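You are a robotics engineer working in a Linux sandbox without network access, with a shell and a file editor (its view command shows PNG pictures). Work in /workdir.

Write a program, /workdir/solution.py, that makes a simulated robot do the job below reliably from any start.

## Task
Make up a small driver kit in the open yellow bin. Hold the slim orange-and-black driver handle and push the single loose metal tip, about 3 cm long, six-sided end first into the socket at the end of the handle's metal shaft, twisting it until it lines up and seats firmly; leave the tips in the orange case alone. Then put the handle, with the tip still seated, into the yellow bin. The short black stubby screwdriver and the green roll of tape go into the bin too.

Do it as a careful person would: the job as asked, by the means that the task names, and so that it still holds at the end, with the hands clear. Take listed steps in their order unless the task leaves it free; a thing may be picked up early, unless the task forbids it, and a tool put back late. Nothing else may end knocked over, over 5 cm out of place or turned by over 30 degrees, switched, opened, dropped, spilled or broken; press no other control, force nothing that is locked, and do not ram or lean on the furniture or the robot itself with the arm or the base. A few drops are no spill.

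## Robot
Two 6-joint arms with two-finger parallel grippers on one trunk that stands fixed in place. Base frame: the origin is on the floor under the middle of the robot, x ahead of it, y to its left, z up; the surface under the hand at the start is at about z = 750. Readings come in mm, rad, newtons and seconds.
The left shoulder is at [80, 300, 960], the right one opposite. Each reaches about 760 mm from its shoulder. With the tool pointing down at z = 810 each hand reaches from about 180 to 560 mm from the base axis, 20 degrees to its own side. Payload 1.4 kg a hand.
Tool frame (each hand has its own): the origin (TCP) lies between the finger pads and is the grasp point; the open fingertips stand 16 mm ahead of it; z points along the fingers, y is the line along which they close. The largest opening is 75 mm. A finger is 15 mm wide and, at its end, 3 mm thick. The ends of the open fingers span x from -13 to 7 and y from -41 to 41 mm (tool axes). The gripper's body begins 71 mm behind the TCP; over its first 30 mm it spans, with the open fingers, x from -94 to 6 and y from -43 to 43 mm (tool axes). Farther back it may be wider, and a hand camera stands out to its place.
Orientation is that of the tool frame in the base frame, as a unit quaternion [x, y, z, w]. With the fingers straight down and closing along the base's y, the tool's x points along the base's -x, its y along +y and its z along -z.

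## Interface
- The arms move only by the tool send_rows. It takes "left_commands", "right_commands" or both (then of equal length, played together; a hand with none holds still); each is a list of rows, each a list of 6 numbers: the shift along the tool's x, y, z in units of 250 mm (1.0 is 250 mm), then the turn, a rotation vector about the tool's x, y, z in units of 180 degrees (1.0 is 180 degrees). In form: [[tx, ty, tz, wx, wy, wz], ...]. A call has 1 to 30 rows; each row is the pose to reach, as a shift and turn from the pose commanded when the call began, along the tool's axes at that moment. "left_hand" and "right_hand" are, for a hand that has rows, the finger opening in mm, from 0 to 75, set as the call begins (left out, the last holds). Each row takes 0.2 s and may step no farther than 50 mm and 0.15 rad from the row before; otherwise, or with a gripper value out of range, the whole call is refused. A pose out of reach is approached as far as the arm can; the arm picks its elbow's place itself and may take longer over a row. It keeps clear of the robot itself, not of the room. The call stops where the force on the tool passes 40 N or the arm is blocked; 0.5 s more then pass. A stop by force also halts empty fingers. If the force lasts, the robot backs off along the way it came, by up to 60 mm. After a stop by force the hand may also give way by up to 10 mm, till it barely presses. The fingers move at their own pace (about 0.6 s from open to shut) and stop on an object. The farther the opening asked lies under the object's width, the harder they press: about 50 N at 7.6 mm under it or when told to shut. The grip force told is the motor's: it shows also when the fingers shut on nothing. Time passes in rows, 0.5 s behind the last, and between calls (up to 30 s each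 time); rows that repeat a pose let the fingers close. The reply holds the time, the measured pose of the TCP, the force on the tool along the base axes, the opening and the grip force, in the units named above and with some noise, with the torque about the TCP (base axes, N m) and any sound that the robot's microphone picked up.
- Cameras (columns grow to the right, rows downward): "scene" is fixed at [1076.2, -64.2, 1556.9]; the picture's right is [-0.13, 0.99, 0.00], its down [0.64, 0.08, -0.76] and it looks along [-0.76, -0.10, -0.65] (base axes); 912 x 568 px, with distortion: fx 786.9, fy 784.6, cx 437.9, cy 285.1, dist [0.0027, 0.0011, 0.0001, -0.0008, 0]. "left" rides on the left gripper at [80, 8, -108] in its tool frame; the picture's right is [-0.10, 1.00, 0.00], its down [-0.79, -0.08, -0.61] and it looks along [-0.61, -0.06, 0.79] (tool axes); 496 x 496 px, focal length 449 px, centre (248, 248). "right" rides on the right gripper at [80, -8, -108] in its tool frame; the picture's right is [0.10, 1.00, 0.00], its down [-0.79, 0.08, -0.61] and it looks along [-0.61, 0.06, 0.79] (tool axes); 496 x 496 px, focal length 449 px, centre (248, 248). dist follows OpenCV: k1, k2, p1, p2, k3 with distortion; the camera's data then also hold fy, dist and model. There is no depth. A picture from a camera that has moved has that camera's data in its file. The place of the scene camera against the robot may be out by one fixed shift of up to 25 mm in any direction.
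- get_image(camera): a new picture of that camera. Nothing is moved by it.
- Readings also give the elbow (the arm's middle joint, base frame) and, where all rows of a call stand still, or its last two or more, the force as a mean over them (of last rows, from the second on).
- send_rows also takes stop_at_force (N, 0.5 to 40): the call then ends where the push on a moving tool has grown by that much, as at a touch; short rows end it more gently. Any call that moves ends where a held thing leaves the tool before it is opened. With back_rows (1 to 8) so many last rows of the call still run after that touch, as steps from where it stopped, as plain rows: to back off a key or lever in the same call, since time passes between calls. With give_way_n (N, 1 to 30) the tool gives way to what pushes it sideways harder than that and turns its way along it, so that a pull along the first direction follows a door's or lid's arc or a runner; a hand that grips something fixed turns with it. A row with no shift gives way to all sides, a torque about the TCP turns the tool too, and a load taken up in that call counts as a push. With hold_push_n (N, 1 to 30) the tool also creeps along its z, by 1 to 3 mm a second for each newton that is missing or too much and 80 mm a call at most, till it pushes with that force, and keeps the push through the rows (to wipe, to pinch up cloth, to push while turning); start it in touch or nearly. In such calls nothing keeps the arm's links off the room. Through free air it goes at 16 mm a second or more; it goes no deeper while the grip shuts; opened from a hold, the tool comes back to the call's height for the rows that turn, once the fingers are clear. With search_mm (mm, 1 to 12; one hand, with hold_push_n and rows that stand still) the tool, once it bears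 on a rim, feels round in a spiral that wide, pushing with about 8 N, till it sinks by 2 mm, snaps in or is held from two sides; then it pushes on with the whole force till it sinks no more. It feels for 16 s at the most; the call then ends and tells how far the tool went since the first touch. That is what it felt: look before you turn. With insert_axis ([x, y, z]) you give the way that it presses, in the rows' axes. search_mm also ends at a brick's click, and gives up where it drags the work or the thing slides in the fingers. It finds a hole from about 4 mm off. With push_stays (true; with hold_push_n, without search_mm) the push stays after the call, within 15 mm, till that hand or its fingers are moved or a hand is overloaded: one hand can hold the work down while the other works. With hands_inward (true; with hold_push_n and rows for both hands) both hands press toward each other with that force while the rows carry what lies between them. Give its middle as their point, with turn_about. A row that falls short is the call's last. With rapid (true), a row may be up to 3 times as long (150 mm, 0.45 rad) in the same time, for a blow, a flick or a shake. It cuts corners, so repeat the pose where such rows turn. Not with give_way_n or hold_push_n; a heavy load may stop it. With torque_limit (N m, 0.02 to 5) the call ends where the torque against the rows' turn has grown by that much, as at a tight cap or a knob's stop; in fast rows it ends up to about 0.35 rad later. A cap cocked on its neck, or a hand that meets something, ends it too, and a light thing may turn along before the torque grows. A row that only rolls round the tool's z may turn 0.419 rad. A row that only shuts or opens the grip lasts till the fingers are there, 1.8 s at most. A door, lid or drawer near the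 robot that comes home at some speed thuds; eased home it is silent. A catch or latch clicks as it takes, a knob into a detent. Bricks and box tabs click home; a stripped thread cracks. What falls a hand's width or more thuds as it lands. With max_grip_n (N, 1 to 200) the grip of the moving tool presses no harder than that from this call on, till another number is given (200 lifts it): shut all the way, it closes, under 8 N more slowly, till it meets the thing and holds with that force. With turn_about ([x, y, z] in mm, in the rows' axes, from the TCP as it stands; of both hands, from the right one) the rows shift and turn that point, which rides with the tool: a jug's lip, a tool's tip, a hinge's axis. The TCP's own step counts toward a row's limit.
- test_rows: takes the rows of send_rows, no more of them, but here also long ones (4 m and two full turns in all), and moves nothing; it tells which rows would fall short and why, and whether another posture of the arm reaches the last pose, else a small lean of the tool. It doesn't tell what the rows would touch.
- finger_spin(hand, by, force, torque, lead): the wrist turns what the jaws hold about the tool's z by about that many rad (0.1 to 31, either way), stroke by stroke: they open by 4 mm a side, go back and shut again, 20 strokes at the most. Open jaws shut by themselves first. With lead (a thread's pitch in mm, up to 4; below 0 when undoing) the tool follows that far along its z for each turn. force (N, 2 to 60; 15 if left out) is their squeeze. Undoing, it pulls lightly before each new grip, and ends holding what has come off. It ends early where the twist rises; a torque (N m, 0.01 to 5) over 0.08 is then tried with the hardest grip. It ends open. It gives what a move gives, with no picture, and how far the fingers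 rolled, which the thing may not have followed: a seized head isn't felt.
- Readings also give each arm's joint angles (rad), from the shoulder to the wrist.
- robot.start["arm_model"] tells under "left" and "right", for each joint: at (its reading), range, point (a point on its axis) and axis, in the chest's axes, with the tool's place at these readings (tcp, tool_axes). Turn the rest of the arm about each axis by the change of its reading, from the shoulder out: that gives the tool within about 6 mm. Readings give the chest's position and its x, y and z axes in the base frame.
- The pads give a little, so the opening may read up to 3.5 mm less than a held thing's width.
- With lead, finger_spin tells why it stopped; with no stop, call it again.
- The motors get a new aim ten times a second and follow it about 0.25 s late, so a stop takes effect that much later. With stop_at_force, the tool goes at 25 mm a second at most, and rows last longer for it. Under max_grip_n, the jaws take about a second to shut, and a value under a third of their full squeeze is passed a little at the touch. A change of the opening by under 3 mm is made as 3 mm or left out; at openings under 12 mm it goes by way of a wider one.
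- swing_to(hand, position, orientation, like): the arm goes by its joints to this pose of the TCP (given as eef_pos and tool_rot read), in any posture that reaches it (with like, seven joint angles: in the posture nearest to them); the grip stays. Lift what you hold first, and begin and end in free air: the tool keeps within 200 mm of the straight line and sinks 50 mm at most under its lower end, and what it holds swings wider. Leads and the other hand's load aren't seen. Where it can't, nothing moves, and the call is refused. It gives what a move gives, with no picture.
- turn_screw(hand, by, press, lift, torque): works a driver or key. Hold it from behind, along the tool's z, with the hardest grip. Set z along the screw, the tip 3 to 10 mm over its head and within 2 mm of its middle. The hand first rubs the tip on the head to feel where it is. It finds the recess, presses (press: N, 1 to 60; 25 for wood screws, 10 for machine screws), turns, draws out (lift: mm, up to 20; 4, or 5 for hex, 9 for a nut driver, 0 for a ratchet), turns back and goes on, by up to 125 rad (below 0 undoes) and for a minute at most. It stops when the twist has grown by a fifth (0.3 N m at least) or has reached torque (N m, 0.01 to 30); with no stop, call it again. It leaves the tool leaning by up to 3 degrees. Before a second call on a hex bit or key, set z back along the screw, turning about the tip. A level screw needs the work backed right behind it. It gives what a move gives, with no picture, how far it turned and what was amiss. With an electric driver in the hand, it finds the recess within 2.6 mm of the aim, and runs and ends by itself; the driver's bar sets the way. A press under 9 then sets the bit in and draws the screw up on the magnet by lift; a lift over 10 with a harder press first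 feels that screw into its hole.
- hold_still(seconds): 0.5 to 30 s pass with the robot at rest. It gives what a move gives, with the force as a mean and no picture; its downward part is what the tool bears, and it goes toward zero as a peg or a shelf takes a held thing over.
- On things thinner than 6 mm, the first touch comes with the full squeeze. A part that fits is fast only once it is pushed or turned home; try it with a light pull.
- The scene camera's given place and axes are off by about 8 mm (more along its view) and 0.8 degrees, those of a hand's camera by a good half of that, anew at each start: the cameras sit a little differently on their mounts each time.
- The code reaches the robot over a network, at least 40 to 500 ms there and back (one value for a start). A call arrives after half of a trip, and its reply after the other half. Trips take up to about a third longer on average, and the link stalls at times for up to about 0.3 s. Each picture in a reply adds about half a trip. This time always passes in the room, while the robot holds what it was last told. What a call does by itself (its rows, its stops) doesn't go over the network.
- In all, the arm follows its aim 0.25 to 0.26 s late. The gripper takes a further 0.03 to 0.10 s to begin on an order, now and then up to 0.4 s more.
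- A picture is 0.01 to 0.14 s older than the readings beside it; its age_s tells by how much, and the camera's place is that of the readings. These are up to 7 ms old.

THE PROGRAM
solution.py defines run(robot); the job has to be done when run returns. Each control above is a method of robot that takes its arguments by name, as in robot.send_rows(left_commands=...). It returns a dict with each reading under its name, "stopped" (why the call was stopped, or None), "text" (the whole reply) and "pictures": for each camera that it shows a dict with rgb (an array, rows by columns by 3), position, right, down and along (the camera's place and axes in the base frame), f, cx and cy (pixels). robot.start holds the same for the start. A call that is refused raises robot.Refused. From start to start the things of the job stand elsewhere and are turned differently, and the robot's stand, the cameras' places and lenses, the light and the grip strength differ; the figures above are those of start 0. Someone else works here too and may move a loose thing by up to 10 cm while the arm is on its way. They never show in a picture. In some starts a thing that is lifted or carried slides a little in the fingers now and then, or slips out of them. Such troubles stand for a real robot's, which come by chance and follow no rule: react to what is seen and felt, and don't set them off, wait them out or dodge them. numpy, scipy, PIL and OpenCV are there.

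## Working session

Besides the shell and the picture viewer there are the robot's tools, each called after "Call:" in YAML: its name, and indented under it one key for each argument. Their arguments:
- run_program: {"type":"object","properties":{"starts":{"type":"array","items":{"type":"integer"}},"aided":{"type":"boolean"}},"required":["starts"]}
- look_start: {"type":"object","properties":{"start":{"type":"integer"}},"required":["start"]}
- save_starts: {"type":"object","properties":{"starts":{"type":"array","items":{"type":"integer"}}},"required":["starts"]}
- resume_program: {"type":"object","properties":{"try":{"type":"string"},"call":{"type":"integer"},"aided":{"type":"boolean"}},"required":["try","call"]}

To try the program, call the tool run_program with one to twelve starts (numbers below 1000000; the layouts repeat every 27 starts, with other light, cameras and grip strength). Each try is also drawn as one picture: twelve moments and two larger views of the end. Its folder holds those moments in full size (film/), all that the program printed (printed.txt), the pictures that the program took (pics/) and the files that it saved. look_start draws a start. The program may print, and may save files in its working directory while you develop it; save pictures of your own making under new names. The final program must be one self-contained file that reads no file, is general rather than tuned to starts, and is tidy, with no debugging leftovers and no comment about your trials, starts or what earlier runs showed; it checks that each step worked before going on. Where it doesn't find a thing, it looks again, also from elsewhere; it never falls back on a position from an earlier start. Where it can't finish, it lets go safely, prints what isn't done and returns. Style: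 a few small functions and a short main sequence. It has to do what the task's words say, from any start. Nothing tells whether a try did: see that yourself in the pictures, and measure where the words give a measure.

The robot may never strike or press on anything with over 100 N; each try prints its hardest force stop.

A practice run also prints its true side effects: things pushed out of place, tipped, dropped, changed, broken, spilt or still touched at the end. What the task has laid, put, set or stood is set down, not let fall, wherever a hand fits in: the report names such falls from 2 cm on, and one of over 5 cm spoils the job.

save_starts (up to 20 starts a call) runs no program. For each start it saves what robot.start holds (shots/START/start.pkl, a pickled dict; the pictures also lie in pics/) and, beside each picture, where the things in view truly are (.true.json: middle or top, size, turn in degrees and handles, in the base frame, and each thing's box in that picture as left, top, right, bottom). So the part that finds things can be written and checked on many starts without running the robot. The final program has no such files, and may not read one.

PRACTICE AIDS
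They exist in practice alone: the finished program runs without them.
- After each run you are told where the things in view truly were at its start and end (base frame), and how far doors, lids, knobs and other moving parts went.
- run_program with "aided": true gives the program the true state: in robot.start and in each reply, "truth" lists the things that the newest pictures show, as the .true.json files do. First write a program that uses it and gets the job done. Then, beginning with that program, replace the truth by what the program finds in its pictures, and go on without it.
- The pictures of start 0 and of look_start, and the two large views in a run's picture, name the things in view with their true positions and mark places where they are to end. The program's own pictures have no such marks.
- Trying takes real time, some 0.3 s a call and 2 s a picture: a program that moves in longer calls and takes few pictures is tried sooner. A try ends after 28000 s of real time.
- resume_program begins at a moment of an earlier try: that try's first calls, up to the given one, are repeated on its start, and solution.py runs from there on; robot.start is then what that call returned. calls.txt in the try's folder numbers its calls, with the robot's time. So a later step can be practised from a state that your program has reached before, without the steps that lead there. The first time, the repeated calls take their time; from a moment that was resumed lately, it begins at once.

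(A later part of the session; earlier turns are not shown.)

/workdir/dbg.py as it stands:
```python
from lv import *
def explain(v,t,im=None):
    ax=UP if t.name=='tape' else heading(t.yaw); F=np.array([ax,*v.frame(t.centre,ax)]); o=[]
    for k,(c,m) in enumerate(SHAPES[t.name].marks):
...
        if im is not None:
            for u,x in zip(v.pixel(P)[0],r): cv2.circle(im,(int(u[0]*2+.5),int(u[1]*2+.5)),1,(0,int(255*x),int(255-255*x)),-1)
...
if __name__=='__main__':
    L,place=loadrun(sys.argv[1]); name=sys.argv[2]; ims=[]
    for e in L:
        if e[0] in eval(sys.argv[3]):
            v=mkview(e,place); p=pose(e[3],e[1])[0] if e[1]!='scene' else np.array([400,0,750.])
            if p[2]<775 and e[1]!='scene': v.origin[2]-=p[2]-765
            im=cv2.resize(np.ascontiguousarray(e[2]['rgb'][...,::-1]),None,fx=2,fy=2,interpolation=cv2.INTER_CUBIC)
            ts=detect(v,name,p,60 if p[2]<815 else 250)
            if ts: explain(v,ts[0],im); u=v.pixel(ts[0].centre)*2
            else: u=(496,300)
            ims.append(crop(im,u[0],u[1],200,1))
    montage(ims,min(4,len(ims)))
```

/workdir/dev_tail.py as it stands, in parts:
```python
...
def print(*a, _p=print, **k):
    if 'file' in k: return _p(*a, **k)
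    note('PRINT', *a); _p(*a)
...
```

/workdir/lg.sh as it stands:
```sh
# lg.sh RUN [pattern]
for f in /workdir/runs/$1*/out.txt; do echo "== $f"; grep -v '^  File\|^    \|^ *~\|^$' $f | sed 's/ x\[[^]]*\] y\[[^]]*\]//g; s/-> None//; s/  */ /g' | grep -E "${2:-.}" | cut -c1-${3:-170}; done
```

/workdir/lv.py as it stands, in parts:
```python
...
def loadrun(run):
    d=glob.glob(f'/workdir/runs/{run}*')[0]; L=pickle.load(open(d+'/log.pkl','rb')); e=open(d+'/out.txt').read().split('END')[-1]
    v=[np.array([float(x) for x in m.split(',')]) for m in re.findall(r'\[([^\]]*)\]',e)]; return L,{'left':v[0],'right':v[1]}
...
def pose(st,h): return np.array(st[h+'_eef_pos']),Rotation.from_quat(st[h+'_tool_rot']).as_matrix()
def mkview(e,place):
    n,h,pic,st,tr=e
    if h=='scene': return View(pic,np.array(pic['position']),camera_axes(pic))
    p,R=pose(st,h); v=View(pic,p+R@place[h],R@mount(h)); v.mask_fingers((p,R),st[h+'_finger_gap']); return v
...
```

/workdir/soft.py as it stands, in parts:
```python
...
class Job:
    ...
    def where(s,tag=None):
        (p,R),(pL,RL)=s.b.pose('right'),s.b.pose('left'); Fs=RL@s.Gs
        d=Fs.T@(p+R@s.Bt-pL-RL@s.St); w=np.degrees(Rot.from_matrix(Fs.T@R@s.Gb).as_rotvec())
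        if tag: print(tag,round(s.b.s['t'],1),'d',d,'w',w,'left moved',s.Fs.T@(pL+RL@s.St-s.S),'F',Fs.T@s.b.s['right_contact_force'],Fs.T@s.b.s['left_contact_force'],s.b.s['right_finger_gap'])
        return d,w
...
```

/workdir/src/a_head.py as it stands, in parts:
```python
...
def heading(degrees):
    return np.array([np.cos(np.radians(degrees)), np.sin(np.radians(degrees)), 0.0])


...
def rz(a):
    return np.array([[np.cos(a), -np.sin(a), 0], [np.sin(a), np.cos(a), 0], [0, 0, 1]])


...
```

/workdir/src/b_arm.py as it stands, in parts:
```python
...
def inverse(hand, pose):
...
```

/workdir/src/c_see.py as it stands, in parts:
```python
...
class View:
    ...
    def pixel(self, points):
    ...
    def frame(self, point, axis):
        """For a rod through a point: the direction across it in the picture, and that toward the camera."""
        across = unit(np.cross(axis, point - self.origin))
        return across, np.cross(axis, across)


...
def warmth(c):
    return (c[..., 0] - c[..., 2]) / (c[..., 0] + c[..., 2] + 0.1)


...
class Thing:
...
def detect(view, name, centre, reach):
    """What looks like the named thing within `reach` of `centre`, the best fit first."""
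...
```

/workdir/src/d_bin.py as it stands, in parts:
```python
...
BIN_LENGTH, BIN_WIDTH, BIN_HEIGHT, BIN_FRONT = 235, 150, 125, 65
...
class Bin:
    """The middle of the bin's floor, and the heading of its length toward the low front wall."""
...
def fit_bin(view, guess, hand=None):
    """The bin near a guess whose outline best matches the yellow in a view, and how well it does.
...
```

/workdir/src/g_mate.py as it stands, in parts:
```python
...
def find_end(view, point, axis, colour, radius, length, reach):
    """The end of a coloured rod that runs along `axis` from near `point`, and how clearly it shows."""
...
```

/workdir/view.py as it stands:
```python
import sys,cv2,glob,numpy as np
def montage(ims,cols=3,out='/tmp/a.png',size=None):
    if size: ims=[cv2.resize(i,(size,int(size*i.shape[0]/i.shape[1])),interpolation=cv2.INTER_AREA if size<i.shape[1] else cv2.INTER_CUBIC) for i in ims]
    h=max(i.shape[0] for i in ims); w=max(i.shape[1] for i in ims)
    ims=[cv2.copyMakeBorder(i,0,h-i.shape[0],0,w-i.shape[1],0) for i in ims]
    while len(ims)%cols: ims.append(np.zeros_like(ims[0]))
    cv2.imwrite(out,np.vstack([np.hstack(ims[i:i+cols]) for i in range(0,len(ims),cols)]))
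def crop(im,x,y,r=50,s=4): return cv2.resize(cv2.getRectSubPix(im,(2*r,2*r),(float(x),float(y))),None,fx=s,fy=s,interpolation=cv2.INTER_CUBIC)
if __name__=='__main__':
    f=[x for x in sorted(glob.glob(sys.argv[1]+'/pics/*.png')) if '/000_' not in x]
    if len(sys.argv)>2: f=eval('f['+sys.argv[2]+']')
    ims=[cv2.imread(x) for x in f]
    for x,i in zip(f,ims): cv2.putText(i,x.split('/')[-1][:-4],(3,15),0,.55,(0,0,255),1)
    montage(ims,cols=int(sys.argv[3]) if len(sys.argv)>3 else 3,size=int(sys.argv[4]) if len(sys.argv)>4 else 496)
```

```bash
cd /workdir; cat sg.py; sh lg.sh 032_start29 'sight|touch|PRINT|STOP|!!' 150 | head -12;  sh lg.sh 032_start30 'sight|touch|PRINT|STOP|!!' 150 | head -12
```

```text
# sg.py RUN calls [RUN calls ...]: overlay of sight fits
from dbg import *
ims=[]
for run,calls in zip(sys.argv[1::2],sys.argv[2::2]):
  L,place=loadrun(run); T=open(glob.glob(f'/workdir/runs/{run}*')[0]+'/out.txt').read(); E={e[0]:e for e in L if e[1]!='geo'}
  for n in eval(calls):
    e=E[n]; v=mkview(e,place); v.trust=.9; p=pose(e[3],e[1])[0]
    if p[2]<776: v.origin[2]-=p[2]-765
    m=[m for m in re.finditer(r'\[(\d+)\] (?:sight|pick) +\w+ (tip|handle|stubby|tape)\[ *([-\d.]+) +([-\d.]+) *\] (\d+) s',T) if int(m[1])<=n][-1]
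    t=Thing(m[2],np.array([float(m[3]),float(m[4]),TABLE+SHAPES[m[2]].height]),float(m[5]))
    t=refine(v,match(v,t.name,t.centre,15,1,t.yaw+np.arange(-12,13,6)))
    im=cv2.resize(np.ascontiguousarray(e[2]['rgb'][...,::-1]),None,fx=2,fy=2,interpolation=cv2.INTER_CUBIC); im=(255*(im/255.)**.7).astype(np.uint8); print(n,end=' '); explain(v,t,im)
    im=im[:700,146:846].copy() if t.name!='tip' else crop(im,*(v.pixel(t.centre[None])[0]*2),117,3)[:700,:700].copy()
    cv2.putText(im,str(n),(3,28),0,1,(0,0,255),2); ims.append(im)
montage(ims,min(4,len(ims)),size=400)
== /workdir/runs/032_start29/out.txt
 [29] sight left handle[469. 203.6] 178 s0.96 15 0.45 -> handle[464.4 202.6] 177 s0.79 
 [30] touch left [457.4 203. 765. ] [-2.4 0.3 -1.5]
 [50] sight right tip[430. -2.9] 89 s0.95 15 0.45 -> tip[430.6 -8.5] 90 s0.97 
 [51] touch right [430.6 -14. 765. ] [-1.4 -1.6 3.5]
 [52] !! sight Failed('the tip does not lie as it did')
[52] PRINT Setback: the tip does not lie as it did.
 [68] touch left [536.5 506.1 765. ] [-0.1 -0.2 0.6]
 [97] sight right tip[431.2 -3.9] 89 s0.91 15 0.45 -> tip[430.2 -8.3] 90 s0.97 
 [98] touch right [430.2 -13.8 765. ] [0.7 0.7 3.6]
 [99] sight right tip[430.2 -8.3] 90 s0.97 8 0.30 3.60 -> tip[428.6 -6.9] 90 s0.64 
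 [115] sight left handle[536.6 491.6] 116 s0.72 15 0.45 -> handle[543.4 494.6] 120 s0.81 
== /workdir/runs/032_start30/out.txt
 [29] sight left handle[421.2 94.2] 176 s0.97 15 0.45 -> handle[423.6 91.6] 176 s0.94 
 [30] touch left [416.6 92.1 765. ] [-0.1 0.5 4.1]
 [53] sight right tip[ 376. -119.] 90 s0.90 15 0.45 -> tip[ 378.4 -115.4] 90 s0.97 
 [54] touch right [ 378.4 -120.9 765. ] [ 0.7 -0.1 0.3]
 [55] sight right tip[ 378.4 -115.4] 90 s0.97 8 0.30 0.30 -> tip[ 370.4 -123.4] 88 s0.42 
 [56] touch right [ 370.2 -128.9 765.3] [-1.3 -1.3 -0.3]
 [57] sight right tip[ 370.4 -123.4] 88 s0.42 8 0.30 0.00 -> tip[ 375.4 -116. ] 83 s0.63 
 [58] touch right [ 374.7 -121.5 765. ] [ 1.1 -0.4 0. ]
 [59] sight right tip[ 375.4 -116. ] 83 s0.63 8 0.30 0.00 -> tip[ 366.2 -124.4] 80 s0.37 
 [60] touch right [ 365.2 -129.8 765. ] [-0.4 -0.1 -0.4]
 [61] sight right tip[ 366.2 -124.4] 80 s0.37 8 0.30 -0.40 -> tip[ 374.2 -115.8] 79 s0.60 
```

```bash
cd /workdir; python sg.py 032_start28 '(53,55,102)' 032_start29 '(52,99)' 032_start30 '(55,57,59)'; cat dbg.py
```

```text
53 tip [432.8 -59.4 752. ] 88 0.91 1 1 .95 1 .99 .99 .96 .93 .99
55 tip [431.6 -57.2 752. ] 270 0.41 .91 1 .87 .51 .79 .68 .81 .91 1
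102 tip [431.2 -56.8 752. ] 88 0.83 1 .99 .86 .98 .98 .96 .93 .97 .97
52 tip [420.4 -22.7 752. ] 94 0.35 .39 .90 .91 .51 .91 .97 .90 1 .90
99 tip [428.6  -7.5 752. ] 91 0.64 1 .96 .90 .86 .97 .83 .66 1 1
55 tip [ 370.2 -123.4  752. ] 87 0.43 .58 .81 .87 .63 .92 .89 .90 1 .90
57 tip [ 375.4 -115.6  752. ] 83 0.62 .96 1 .85 .98 .97 .79 .80 1 .78
59 tip [ 366.  -124.4  752. ] 80 0.36 .46 .90 .88 .53 .92 .86 .90 1 .90
from lv import *
def explain(v,t,im=None):
    ax=UP if t.name=='tape' else heading(t.yaw); F=np.array([ax,*v.frame(t.centre,ax)]); o=[]
    for k,(c,m) in enumerate(SHAPES[t.name].marks):
        P=(t.centre+m@F)[None]; r=v.rate(c,P,v.trust if k else .1)[0]; o.append(f'{r.mean():.2f}'[1:] if r.mean()<.995 else '1')
        if im is not None:
            for u,x in zip(v.pixel(P)[0],r): cv2.circle(im,(int(u[0]*2+.5),int(u[1]*2+.5)),1,(0,int(255*x),int(255-255*x)),-1)
    print(t.name,t.centre,round(t.yaw),round(t.score,2),*o)
if __name__=='__main__':
    L,place=loadrun(sys.argv[1]); name=sys.argv[2]; ims=[]
    for e in L:
        if e[0] in eval(sys.argv[3]):
            v=mkview(e,place); p=pose(e[3],e[1])[0] if e[1]!='scene' else np.array([400,0,750.])
            if p[2]<775 and e[1]!='scene': v.origin[2]-=p[2]-765
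            im=cv2.resize(np.ascontiguousarray(e[2]['rgb'][...,::-1]),None,fx=2,fy=2,interpolation=cv2.INTER_CUBIC)
            ts=detect(v,name,p,60 if p[2]<815 else 250)
            if ts: explain(v,ts[0],im); u=v.pixel(ts[0].centre)*2
            else: u=(496,300)
            ims.append(crop(im,u[0],u[1],200,1))
    montage(ims,min(4,len(ims)))
```

View /tmp/a.png

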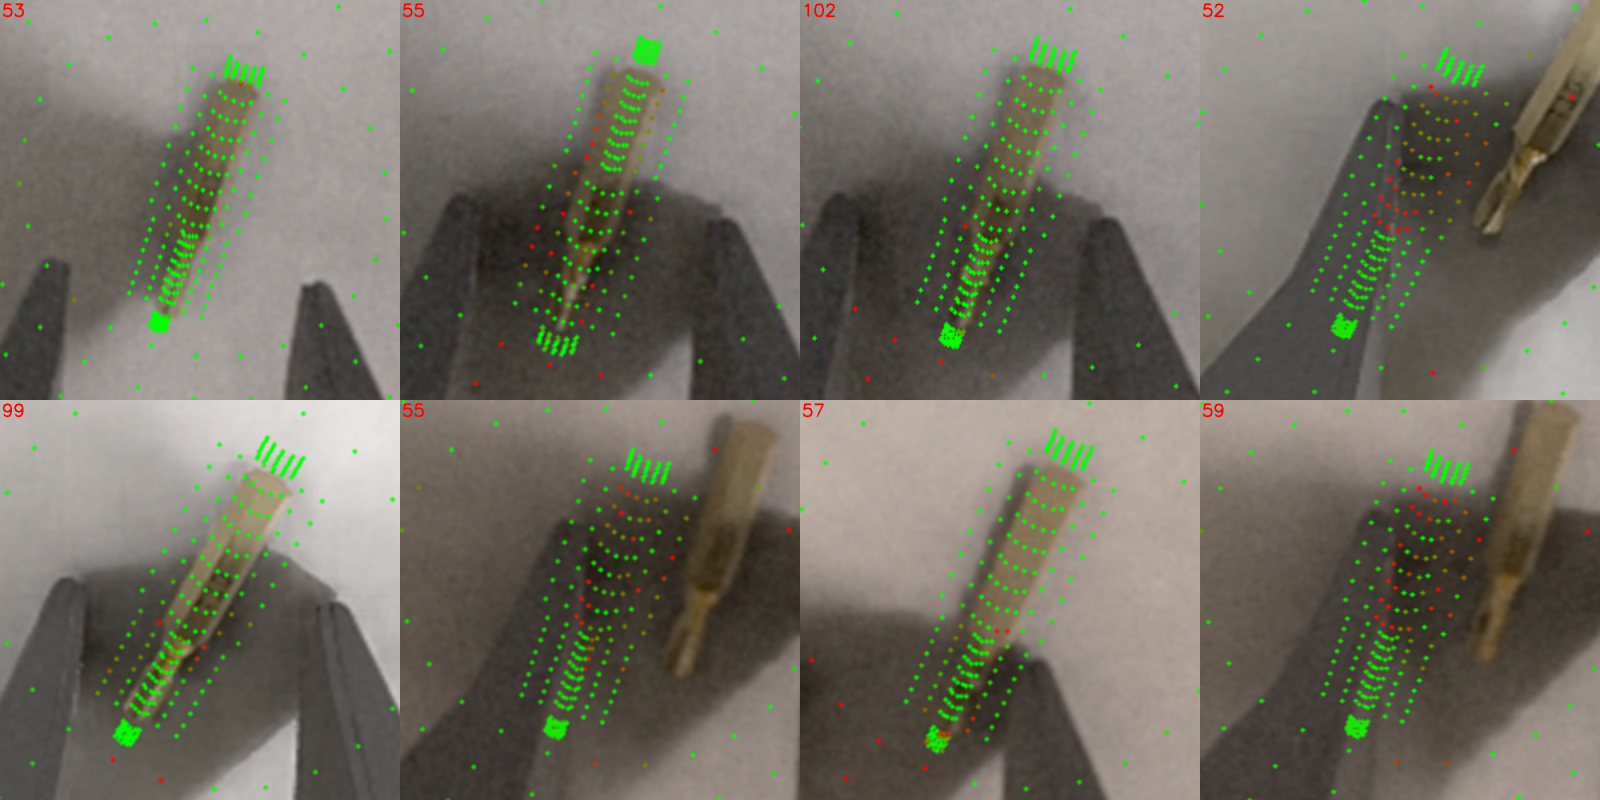

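```bash
cd /workdir; ls runs/032_start28; sed -n '149,154p' runs/032_start28/calls.txt | cut -c1-400; grep -n '\[15[2-5]\]' runs/032_start28/out.txt | cut -c1-300; python - <<'EOF'
from lv import *
np.set_printoptions(precision=3)
L,place=loadrun('032_start28')
for e in L:
    if e[0] in (143,149): print(e[0], e[3]['left_joint angles'], inverse('left',pose(e[3],'left')), e[3]['left_eef_pos'])
for e in L[-1:]: print(e[0], e[3]['left_joint angles'], inverse('left',pose(e[3],'left')), e[3]['left_eef_pos'])
EOF
```

```text
calls.txt
film
film.png
log.pkl
out.txt
pics
printed.txt
solution.py
149 205.3 s get_image
150 208.8 s send_rows
151 212.1 s send_rows
152 212.9 s send_rows
153 213.9 s send_rows
154 214.0 s test_rows
68: [152] STOP stopped in row 1 (left hand): the force on the tool passed its limit at 50 N (the readings are from after the stop); the commanded pose is now the measured one []
69: [152] !! set_gap Failed('a move was cut short: stopped in row 1 (left hand): the force on the tool passed its limit at 50 N (the readings are from after the stop); the commanded pose is now the measured one')
70:[152] PRINT Setback: a move was cut short: stopped in row 1 (left hand): the force on the tool passed its limit at 50 N (the readings are from after the stop); the commanded pose is now the measured one.
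71:[153] !! set_gap Failed('a move was refused: row 1 steps farther than a row can; nothing moved')
72:[155] test left hand would fall short: row 1 (row 1: joint 4 at its end (1 is at the shoulder); short by 44.0 mm and 0.122 rad; another postu
143 [0.517, 1.005, 0.0, 0.855, 1.096, 1.576, 0.017] [-0.516  1.005  0.856  1.096 -0.005 -0.019] [491.2, 55.2, 844.8]
149 [0.443, 1.323, 0.0, 0.447, 1.344, 1.21, -1.656] [-0.443  1.329  0.433  1.352  0.361  1.657] [538.9, 53.1, 790.3]
292 [0.459, 1.511, 0.0, 0.061, 1.468, 1.241, -1.705] [-0.459  1.334  0.426  1.282  0.33   1.706] [555.7, 41.2, 791.4]
```

View /workdir/runs/032_start28/film.png

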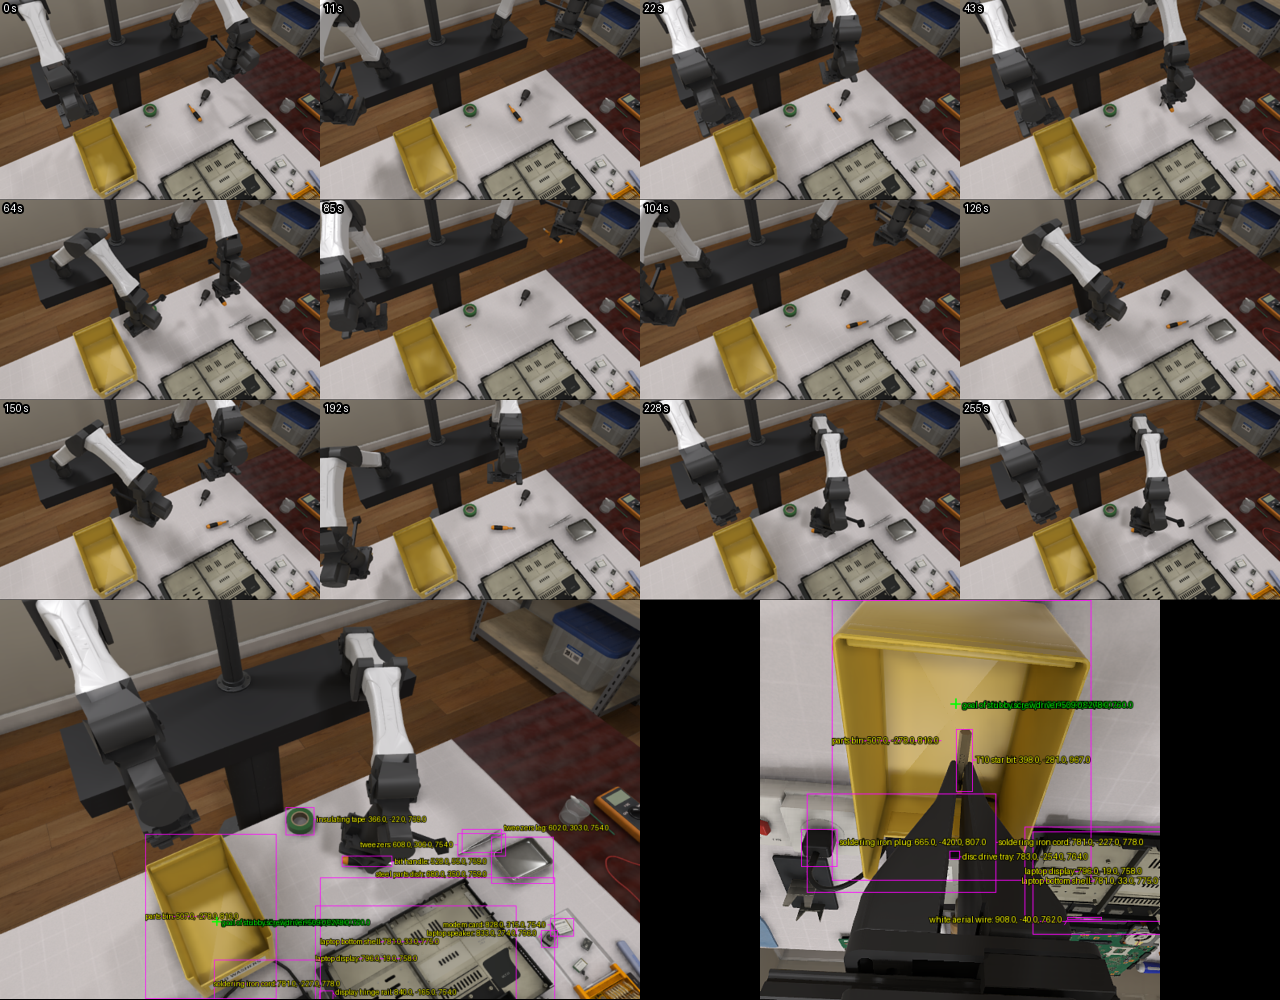

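```bash
cd /workdir; sh lg.sh 032_start29 . 190 | awk '/\[116\]/,/PRINT Not/' | head -24;  sh lg.sh 032_start31 . 190 | awk '/set_gap right 0/,/PRINT Not/' | grep -v 'candidates\|choose\|fit_bin' | head -50
```

```text
 [116] touch left [539.9 500.7 765. ] [0.4 1. 0.9]
 [117] set_gap left 0 200 17.4
[120] measure socket [42. 0.4 -8.1] [ 1.2 0.6 -0.1] tip [23. 0.2 14. ] [30. 0. 0.]
[123] test right hand would fall short: row 5, 6, 7, 8, 9, 10, 11, 12, 13, 14, 15, 16, 17, 18, 19 (row 5: the arm would meet the other arm; s
[124] test right hand would fall short: row 19, 20, 21, 22, 23, 24 (row 19: the arm would meet the other arm; short by 3.0 mm and 0.087 rad; 
[124] !! meet Failed('the right arm has no way to [330. 74. 877.]')
[124] PRINT Setback: the right arm has no way to [330. 74. 877.].
[126] lay_down left
 [126] choose_place handle left G(0,-20,7,0,0) None () -> handle[540. 290.] 100 s1.00 
 [126] put left [538.8 296.9 765. ] 25
 [129] touch left [538.8 296.9 765. ] [-1. 1.9 0.1]
 [130] set_gap left 30 30.4
[133] lay_down right
 [133] choose_place tip right G(0,0,-5.5,0,0) None () -> tip[390. 80.] 140 s1.00 
 [141] choose_place tip right G(0,0,-5.5,0,0) None () -> tip[420. -40.] 220 s1.00 
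 [143] put right [424.2 -36.5 765. ] 25
 [147] touch right [424.2 -36.5 765. ] [0.9 1.1 1.9]
 [148] set_gap right 16 15.8
[156] PRINT Not done: the handle is not in the bin.
 [54] set_gap right 0 200 2.9
[57] measure socket [ 48.8 -0.4 -10.8] [58.2 0. 0.4] tip [17.8 0.3 14. ] [30. 0.1 0.3]
[63] STOP None ["row 8 (row 8: the arm would meet the robot's body; short by 4.0 mm and 0.0 rad)"]
[63] !! meet Failed('a move was cut short: out of reach')
[63] PRINT Setback: a move was cut short: out of reach.
[65] lay_down left
 [69] put left [303.5 86.1 765. ] 25
 [72] touch left [303.5 86.1 765. ] [ 0.7 -1.7 4.5]
 [73] set_gap left 30 30.2
[77] lay_down right
 [88] put right [ 455.5 -220. 765. ] 25
 [92] touch right [ 455.5 -220. 765. ] [ 0.8 -3. -0.4]
 [93] set_gap right 16 15.7
[100] look_at_bin bin[ 409.9 -429.7] 2.1
[103] in_bin handle -> False 
[103] find tip
[116] pick right tip[ 453.3 -219.4] 179 s0.96 G(0,0,-5.5,0,0)
 [120] sight right tip[ 453.3 -219.4] 179 s0.96 15 0.45 -> tip[ 451.3 -221.8] 179 s0.94 
 [121] touch right [ 456.8 -221.9 765. ] [ 0.7 -0.9 0.1]
 [122] sight right tip[ 451.3 -221.8] 179 s0.94 8 0.30 0.10 -> tip[ 450.3 -222.8] 180 s0.90 
 [123] touch right [ 455.8 -222.8 765.1] [0.3 0.5 0.1]
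 [124] sight right tip[ 450.3 -222.8] 180 s0.90 8 0.30 0.20 -> tip[ 449.9 -221.8] 180 s0.90 
 [125] set_gap right 0 200 2.9
[126] find handle
[136] pick left handle[302. 86.8] 61 s1.00 G(0,-20,7,0,0)
 [140] sight left handle[302. 86.8] 61 s1.00 15 0.45 -> handle[299. 79.] 63 s0.98 
 [141] touch left [302.2 85.2 765. ] [0. 1.2 4.8]
 [142] set_gap left 0 200 17.6
[145] measure socket [ 47.7 0.3 -10.3] [56.5 0.8 -0.3] tip [19. 0.2 14. ] [30. 0. 0.1]
[149] test right hand would fall short: row 21 (row 21: the arm would meet the robot's body; short by 6.0 mm and 0.0 rad; no clear posture re
[149] !! meet Failed('the right arm has no way to [265. -15. 857.]')
[149] PRINT Setback: the right arm has no way to [265. -15. 857.].
[151] lay_down left
 [153] put left [335.4 -65.5 765. ] 25
 [156] touch left [335.4 -65.5 765. ] [-1.6 0.7 8.1]
 [157] set_gap left 30 30.2
[161] lay_down right
 [169] put right [ 455.5 -220. 765. ] 25
 [173] touch right [ 455.5 -220. 765. ] [ 0.3 -2. -0.2]
 [174] set_gap right 16 15.7
[181] PRINT Not done: the handle is not in the bin.
 [232] set_gap right 0 35 34.2
[233] look_at_bin bin[ 404.3 -432.1] 2.0
[237] put right [ 410.5 -415.9 768. ] 15
 [240] touch right [ 410.5 -415.9 768. ] [ 0.9 -1.5 5.4]
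 [241] set_gap right 47 47.1
[242] look_at_bin bin[ 406.6 -434. ] 1.8
[245] in_bin stubby -> True 
[245] find tape
[255] pick right tape[477.6 -36. ] 0 s0.99 G(120,-20,4.0,24,0)
```

```bash
cd /workdir; cat > tl.py <<'EOF'
# tl.py RUN... : touch looks with end finder
from lv import *
ims=[]
for run in sys.argv[1:]:
 for d in sorted(glob.glob(f'/workdir/runs/{run}*')):
  run=d.split('/')[-1]; L,place=loadrun(run); T=open(d+'/out.txt').read()
  for e in L:
    if e[1]!='right': continue
    n=e[0]; p,R=pose(e[3],e[1])
    if p[2]>776 or not 18<e[3]['right_finger_gap']<25: continue
    v=mkview(e,place); v.origin[2]-=p[2]-765
    m=[m for m in re.finditer(r'\[(\d+)\] sight +\w+ tip.*? 15 0.45 -> tip\[ *([-\d.]+) +([-\d.]+) *\] (\d+) s',T) if int(m[1])<=n] or [m for m in re.finditer(r'\[(\d+)\] pick +\w+ tip\[ *([-\d.]+) +([-\d.]+) *\] (\d+) s',T) if int(m[1])<=n]
    m=m[-1]; t=Thing('tip',np.array([float(m[2]),float(m[3]),752]),float(m[4]))
    ax=-heading(t.yaw); end=t.centre-14*ax; top=2*v.frame(end,ax)[1]; out=[]
    im=cv2.resize(np.ascontiguousarray(e[2]['rgb'][...,::-1]),None,fx=2,fy=2,interpolation=cv2.INTER_CUBIC)
    for col,c in ((brass,(0,0,255)),(lambda c:warmth(c)/.15,(0,255,0))):
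        q,s=find_end(v,end-top,ax,col,2.1,10,9); out.append(f'{(q+top-end)@rz(np.radians(t.yaw))} {s:.2f}')
        u=v.pixel(q[None])[0]*2; cv2.circle(im,(int(u[0]),int(u[1])),2,c,-1)
    print(run,n,*out,'end x',round((q+top-p)@R[:,0],1)); im=crop(im,*u,60,2); cv2.putText(im,f'{run[-2:]} {n}',(3,20),0,.7,(0,0,255),2); ims.append(im)
montage(ims,8,size=200)
EOF
python tl.py 031 032
```

```text
031_start1 55 [-2.6  1.6 -0.3] 0.91 [-2.6  1.6 -0.3] 1.00 end x 20.0
031_start2 55 [-4.   0.6 -0.1] 0.90 [-4.2  0.6 -0.1] 1.03 end x 18.7
031_start2 57 [-4.2 -1.  -0. ] 0.91 [-4.2 -1.  -0. ] 1.00 end x 26.2
031_start3 52 [ 2.  -2.4  0.4] 0.90 [ 1.8 -2.4  0.4] 0.99 end x 19.0
032_start28 55 [ 0.6  1.2 -0.2] 0.91 [ 0.4  1.2 -0.2] 1.02 end x 20.7
032_start28 102 [ 0.8  1.4 -0.3] 0.91 [ 0.8  1.4 -0.3] 1.02 end x 21.3
032_start28 104 [ 1.6  2.2 -0.4] 0.89 [ 1.6  2.2 -0.4] 1.02 end x 18.2
032_start29 52 [-0.4  1.9 -0.6] 0.92 [-0.4  1.9 -0.6] 1.01 end x 19.6
032_start29 99 [-0.4  1.5 -0.5] 0.91 [-0.6  1.5 -0.5] 1.01 end x 17.8
032_start30 55 [-0.6 -0.8  0.1] 0.85 [-0.8 -0.8  0.1] 1.02 end x 18.5
032_start30 57 [-1.6  1.8 -0.4] 0.84 [-1.6  1.8 -0.4] 0.92 end x 25.9
032_start30 59 [-1.   1.4 -0.1] 0.85 [-1.2  1.6 -0.2] 0.95 end x 19.2
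032_start30 61 [-1.4  2.6 -0.4] 0.83 [-1.6  2.6 -0.4] 0.94 end x 26.9
032_start30 63 [-0.8  2.4 -0.2] 0.83 [-0.8  2.6 -0.2] 0.96 end x 17.1
032_start31 53 [-0.4  1.4 -0.1] 0.91 [-0.6  1.4 -0.1] 0.98 end x 18.7
032_start31 122 [ 0.   1.  -0.1] 0.92 [ 0.   1.  -0.1] 0.99 end x 20.2
032_start31 124 [ 0.2  0.2 -0. ] 0.92 [ 0.2  0.2 -0. ] 0.96 end x 19.1
```

View /tmp/a.png

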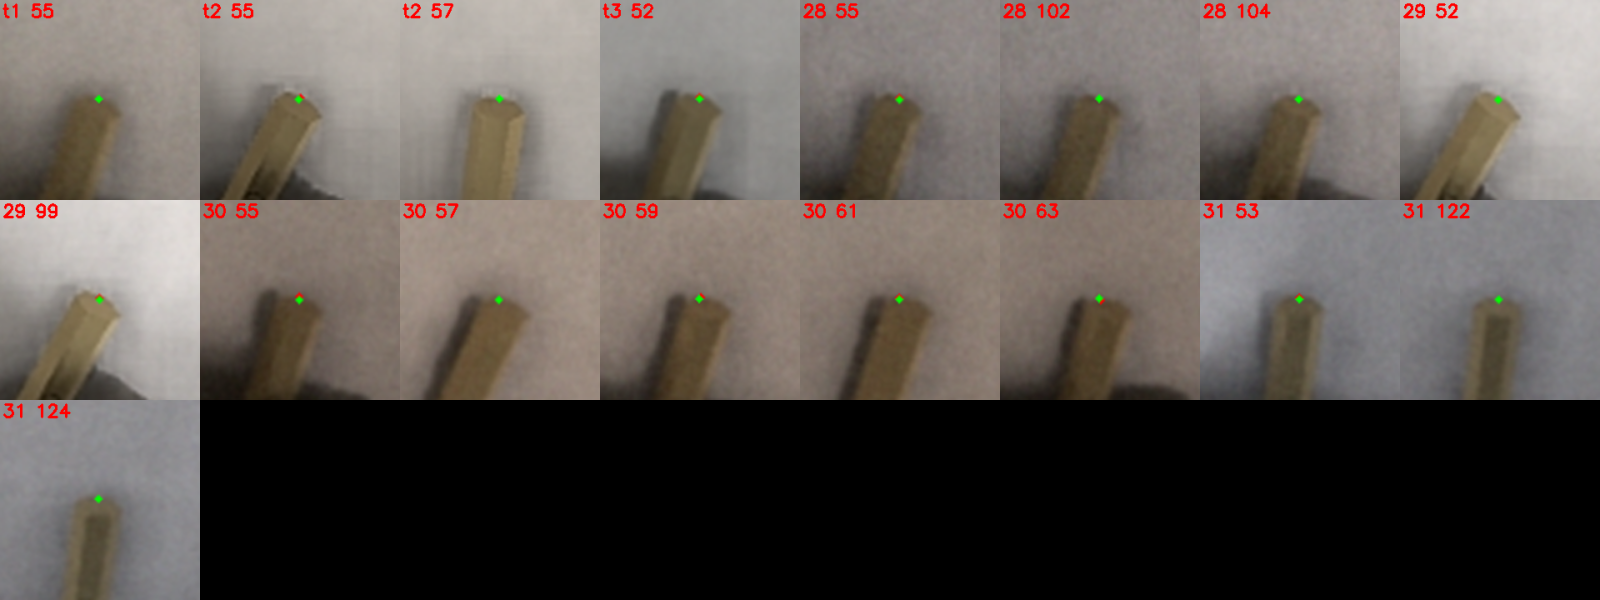

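```bash
cd /workdir; sh lg.sh 032_start29 'set_gap|pick|in_bin|touch|put|STOP' 150 | tail -22; sh lg.sh 032_start30 'set_gap|pick|in_bin|touch|put|STOP|HEARD' 150 | tail -22; python - <<'EOF'
from lv import *
import re
ims=[]
for run in ('032_start29','032_start30'):
    L,place=loadrun(run); T=open(f'/workdir/runs/{run}/out.txt').read()
    ns=[int(x) for x in re.findall(r'\[(\d+)\] in_bin (?:tape|stubby)',T)][-3:]+([119] if '29' in run else [])
    for e in L:
        if e[0] in ns: im=np.ascontiguousarray(e[2]['rgb'][...,::-1]); cv2.putText(im,f'{run[-2:]} {e[0]} {e[1]}',(3,18),0,.6,(0,0,255),2); ims.append(im)
montage(ims,4,size=400)
EOF
```

```text
 [184] set_gap left 47 47.1
[197] pick right stubby[419.6 -3.4] 190 s0.86 G(0,0,0.0,0,0)
 [202] touch right [422.6 -5.4 765. ] [ 0.5 -1.2 3.4]
 [203] set_gap right 0 35 35.6
[207] put right [ 511.7 -207.8 768. ] 15
 [211] touch right [ 511.7 -207.8 768. ] [ 1.5 -0.9 5.2]
 [212] set_gap right 47 47.4
[217] in_bin stubby -> True 
[227] pick left tape[472. 123.4] 0 s0.85 G(60,0,0.0,24,0)
 [233] touch left [453.8 132.8 765. ] [ 1. -0.7 1. ]
 [234] set_gap left 0 25 17.7
 [245] put left [399.2 92. 765. ] 25
 [249] touch left [399.2 92. 765. ] [0.1 0. 1.2]
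 [250] set_gap left 28 27.6
[262] pick right tape[410.6 86.4] 0 s0.98 G(150,-20,4.0,24,0)
 [268] touch right [397.5 69. 765. ] [-0.5 0.7 6.6]
 [269] set_gap right 0 25 16.4
[273] put right [ 574.4 -219.1 768. ] 15
 [277] touch right [ 574.4 -219.1 768. ] [-2.4 -0.7 7.3]
 [278] set_gap right 28 28.5
[283] in_bin tape -> False 
[296] in_bin tape -> False 
 [238] set_gap left 47 47.0
[250] pick right stubby[353.2 77.8] 277 s0.91 G(0,0,0.0,0,0)
 [256] touch right [354.8 81.8 765. ] [-1.7 -0.6 5. ]
 [257] set_gap right 0 35 37.0
[262] put right [ 461.7 -308.1 768. ] 15
 [265] touch right [ 461.7 -308.1 768. ] [1.3 0.4 6.2]
 [266] set_gap right 47 46.6
[270] in_bin stubby -> True 
[280] pick right tape[479.8 -16. ] 0 s0.93 G(150,-20,4.0,24,0)
 [285] touch right [466.3 -31.8 765. ] [-0. 0.3 1.5]
 [286] set_gap right 0 25 16.3
 [287] STOP stopped in row 4 (right hand): the held thing left the tool; the commanded pose is now the measured one []
 [287] !! pick Failed('a move was cut short: stopped in row 4 (right hand): the held thing left the tool; the commanded pose is now the measured one')
[289] set_gap right 12.40 12.6
[302] in_bin tape -> False 
[311] pick right tape[473.7 -16.2] 0 s0.95 G(150,-20,4.0,24,0)
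 [316] touch right [458.2 -34. 765. ] [-1.4 0.3 1.7]
 [317] set_gap right 0 25 16.6
[322] put right [ 523. -322.1 768. ] 15
 [325] touch right [ 523. -322.1 768. ] [-3. 0.4 2.6]
 [326] set_gap right 28 27.8
[330] in_bin tape -> False 
```

View /tmp/a.png

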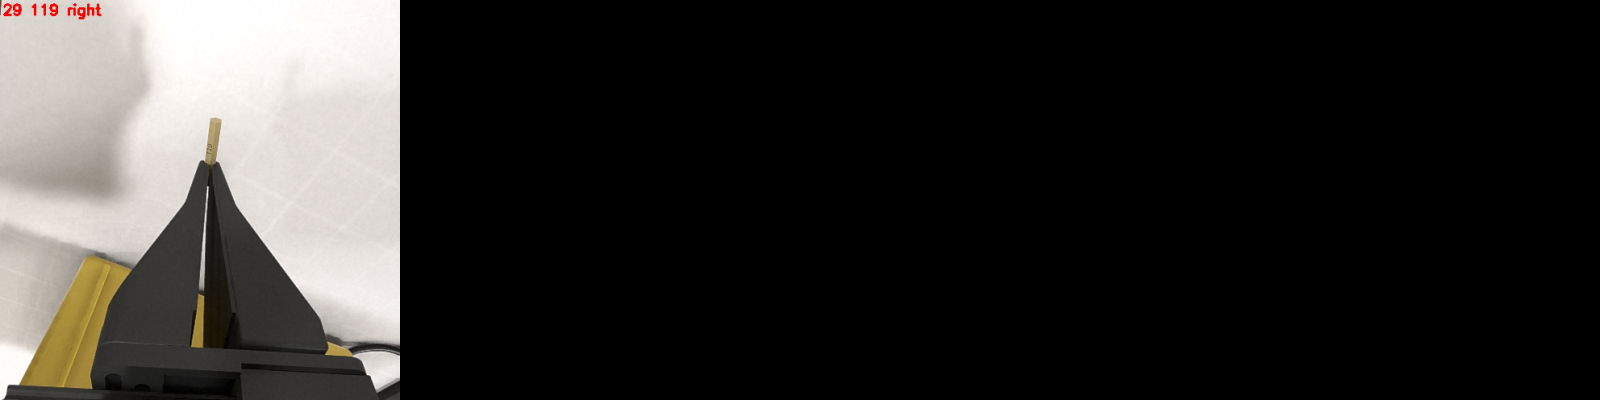

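```bash
cd /workdir; sh lg.sh 032_start29 'right.*(tip|200)|set_gap right 0 200' 150 | head -12; cat > ib.py <<'EOF'
# ib.py RUN name calls [RUN name calls]: detections in the bin
from dbg import *
ims=[]
for run,name,calls in zip(sys.argv[1::3],sys.argv[2::3],sys.argv[3::3]):
    L,place=loadrun(run); T=open(glob.glob(f'/workdir/runs/{run}*')[0]+'/out.txt').read()
    for e in L:
        if e[0] in eval(calls) and e[1]!='geo':
            m=[m for m in re.finditer(r'\[(\d+)\] fit_bin.*-> \(bin\[ *([-\d.]+) +([-\d.]+) *\] ([-\d.]+)',T) if int(m[1])<=e[0]][-1]
            b=Bin(np.array([float(m[2]),float(m[3]),753]),float(m[4])); v=mkview(e,place)
            im=cv2.resize(np.ascontiguousarray(e[2]['rgb'][...,::-1]),None,fx=2,fy=2,interpolation=cv2.INTER_CUBIC)
            ts=detect(v,name,b.centre,BIN_LENGTH/2); print(e[0],len(ts),end=' ')
            if ts: explain(v,ts[0],im)
            cv2.putText(im,f'{e[0]}',(3,38),0,1.2,(0,0,255),2); ims.append(im)
montage(ims,min(4,len(ims)),size=400)
EOF
python ib.py 032_start29 tape '(283,296)' 032_start30 tape '(330,)' 032_start29 stubby '(217,)'
```

```text
== /workdir/runs/032_start29/out.txt
[45] pick right tip[430. -2.9] 89 s0.95 G(0,0,-5.5,0,20)
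 [50] sight right tip[430. -2.9] 89 s0.95 15 0.45 -> tip[430.6 -8.5] 90 s0.97 
[92] pick right tip[431.2 -3.9] 89 s0.91 G(0,0,-5.5,0,20)
 [97] sight right tip[431.2 -3.9] 89 s0.91 15 0.45 -> tip[430.2 -8.3] 90 s0.97 
 [99] sight right tip[430.2 -8.3] 90 s0.97 8 0.30 3.60 -> tip[428.6 -6.9] 90 s0.64 
 [100] set_gap right 0 200 1.6
 [133] choose_place tip right G(0,0,-5.5,0,0) None () -> tip[390. 80.] 140 s1.00 
 [141] choose_place tip right G(0,0,-5.5,0,0) None () -> tip[420. -40.] 220 s1.00 
 [201] sight right stubby[419.6 -3.4] 190 s0.86 15 0.45 -> stubby[422.6 -5.4] 200 s0.64 
283 1 tape [ 577.8 -184.1  759.5] 0 0.3 .07 .99 1
296 0 330 1 tape [ 504.3 -298.9  759.5] 0 0.37 .12 1 .99
217 2 stubby [ 526.5 -194.5  767. ] 170 0.75 .85 .97 .98 1 1 .88 .83 .93
```

View /tmp/a.png

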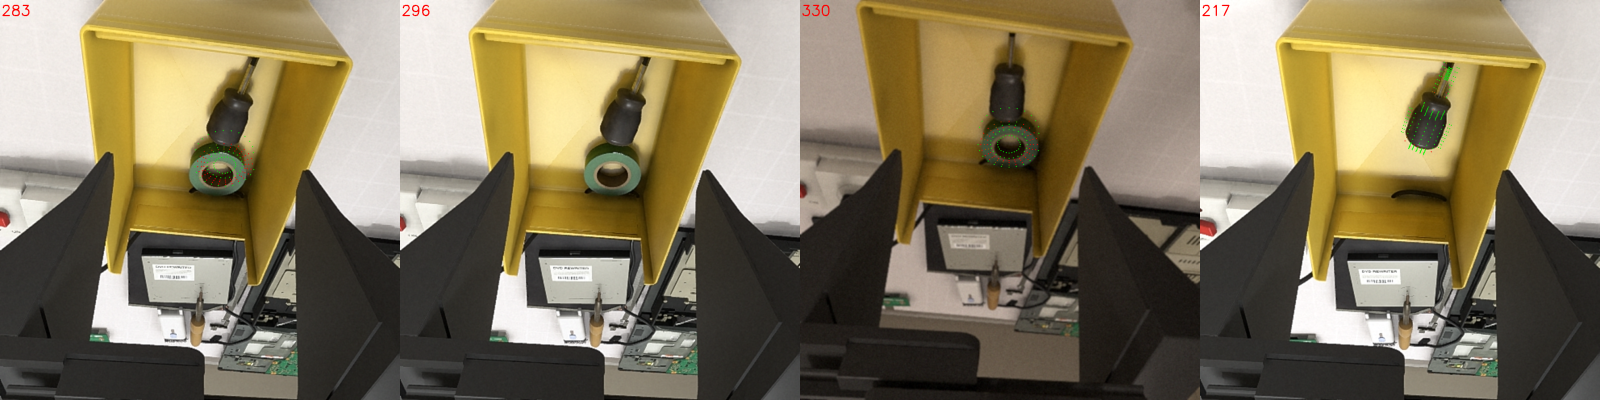

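```bash
cd /workdir; sh lg.sh 027 'measure|HEARD|press' 130 | tail -12;  sh lg.sh 028 'measure|HEARD|press' 130 | tail -12; python - <<'EOF'
from lv import *
np.set_printoptions(precision=2)
for run,n,u in (('032_start29',283,(243,213)),('032_start30',330,(232,182))):
    L,place=loadrun(run); e=[e for e in L if e[0]==n][0]; v=mkview(e,place); rgb=e[2]['rgb'].astype(np.float32); top=rgb.max(2); pale=rgb.min(2)>.68*top; pale&=top>=np.percentile(top[pale],70); im=rgb/np.median(rgb[pale],0)
    print(im[u[1]-1:u[1]+2,u[0]-1:u[0]+2].mean((0,1)), v.image[u[1]-1:u[1]+2,u[0]-1:u[0]+2].mean((0,1)))
EOF
```

```text
[66] measure socket [39.9 0.2 -7.4] [1.4 0.5 0. ] tip [18.4 0.3 14. ] [0. 0. 0.1]
[82] press (0.50, 0, -1) (0, 10, 0) (0, 0, 0) 3 off [-0.2 -0.8 -1.1] [] gap 3.1
[83] press (0, 0, -1) (0, 10, 0) (1.50, 0, 0) 5 off [ 0.6 -1.4 -1.3] [] gap 3.1
[84] press (0.30, 0, 0) (0, 10, 0) (1.50, 0, 1.20) off [ 0.9 -1. -0. ] [] gap 3.1
[85] press (0.50, 0, 0) (0, 0, 0) (1.50, 0, 0.50) 10 off [4.3 1. 1. ] [] gap 3.1
[86] press (4.25, 0, 0) (6, 0, 0) (3, 0, 0) off [7.7 1.8 0.5] [] gap 3.1
[87] press (7.67, 0, 0) (3.00, 0, 0) (3, 0, 0) off [9. 1.4 0.7] [] gap 3.1
[88] HEARD snap
[88] press (8.99, 0, 0) (1.50, 0, 0) (5, 0, 0) off [13.5 1.6 0.6] ['snap'] gap 3.1
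[89] press (10.72, 0, 0) [1.5 0. 0. ] (1, 0, 0) off [11. 2.2 0.2] ['snap'] gap 3.1
[90] press [10.7 0. 0. ] [1.5 0. 0. ] [1. 0. 0.] 3 off [13.5 -3.2 -0.5] ['snap'] gap 22.2
[91] press (5.42, 0, 0) [1.5 0. 0. ] (0, 0, 0) 5 off [10.6 -3.7 -1.4] ['snap'] gap 22.2
[89] press (0.30, 0, 0) (0, 10, 0) (1.50, 0, 1.20) off [2.7 0. 0.4] [] gap 2.7
[90] press (0.50, 0, 0) (0, 0, 0) (1.50, 0, 0.50) 10 off [4.5 0.9 0.6] [] gap 2.7
[91] press (4.47, 0, 0) (6, 0, 0) (3, 0, 0) off [7. 1.5 0.9] [] gap 2.7
[92] press (7.00, 0, 0) (3.00, 0, 0) (3, 0, 0) off [9.2 1.6 0.1] [] gap 2.7
[93] HEARD snap
[93] press (9.21, 0, 0) (1.50, 0, 0) (5, 0, 0) off [13.2 1.4 0.2] ['snap'] gap 2.7
[94] press (10.36, 0, 0) [1.5 0. 0. ] (1, 0, 0) off [9.7 1.8 0.2] ['snap'] gap 2.7
[95] press [10.4 0. 0. ] [1.5 0. 0. ] [1. 0. 0.] 3 off [10.3 -4.6 2.5] ['snap'] gap 21.8
[96] press (5.06, 0, 0) [1.5 0. 0. ] (0, 0, 0) 5 off [ 7.5 -7.8 1.1] ['snap'] gap 21.8
 [184] STOP stopped in row 2 (left hand): the force on the tool passed its limit at 40 N (the readings are from after the stop); t
 [184] !! set_gap Failed('a move was cut short: stopped in row 2 (left hand): the force on the tool passed its limit at 40 N (the 
[184] PRINT Setback: a move was cut short: stopped in row 2 (left hand): the force on the tool passed its limit at 40 N (the readi
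[0.42 0.57 0.44] [0.44 0.51 0.49]
[0.38 0.53 0.4 ] [0.39 0.48 0.44]
```

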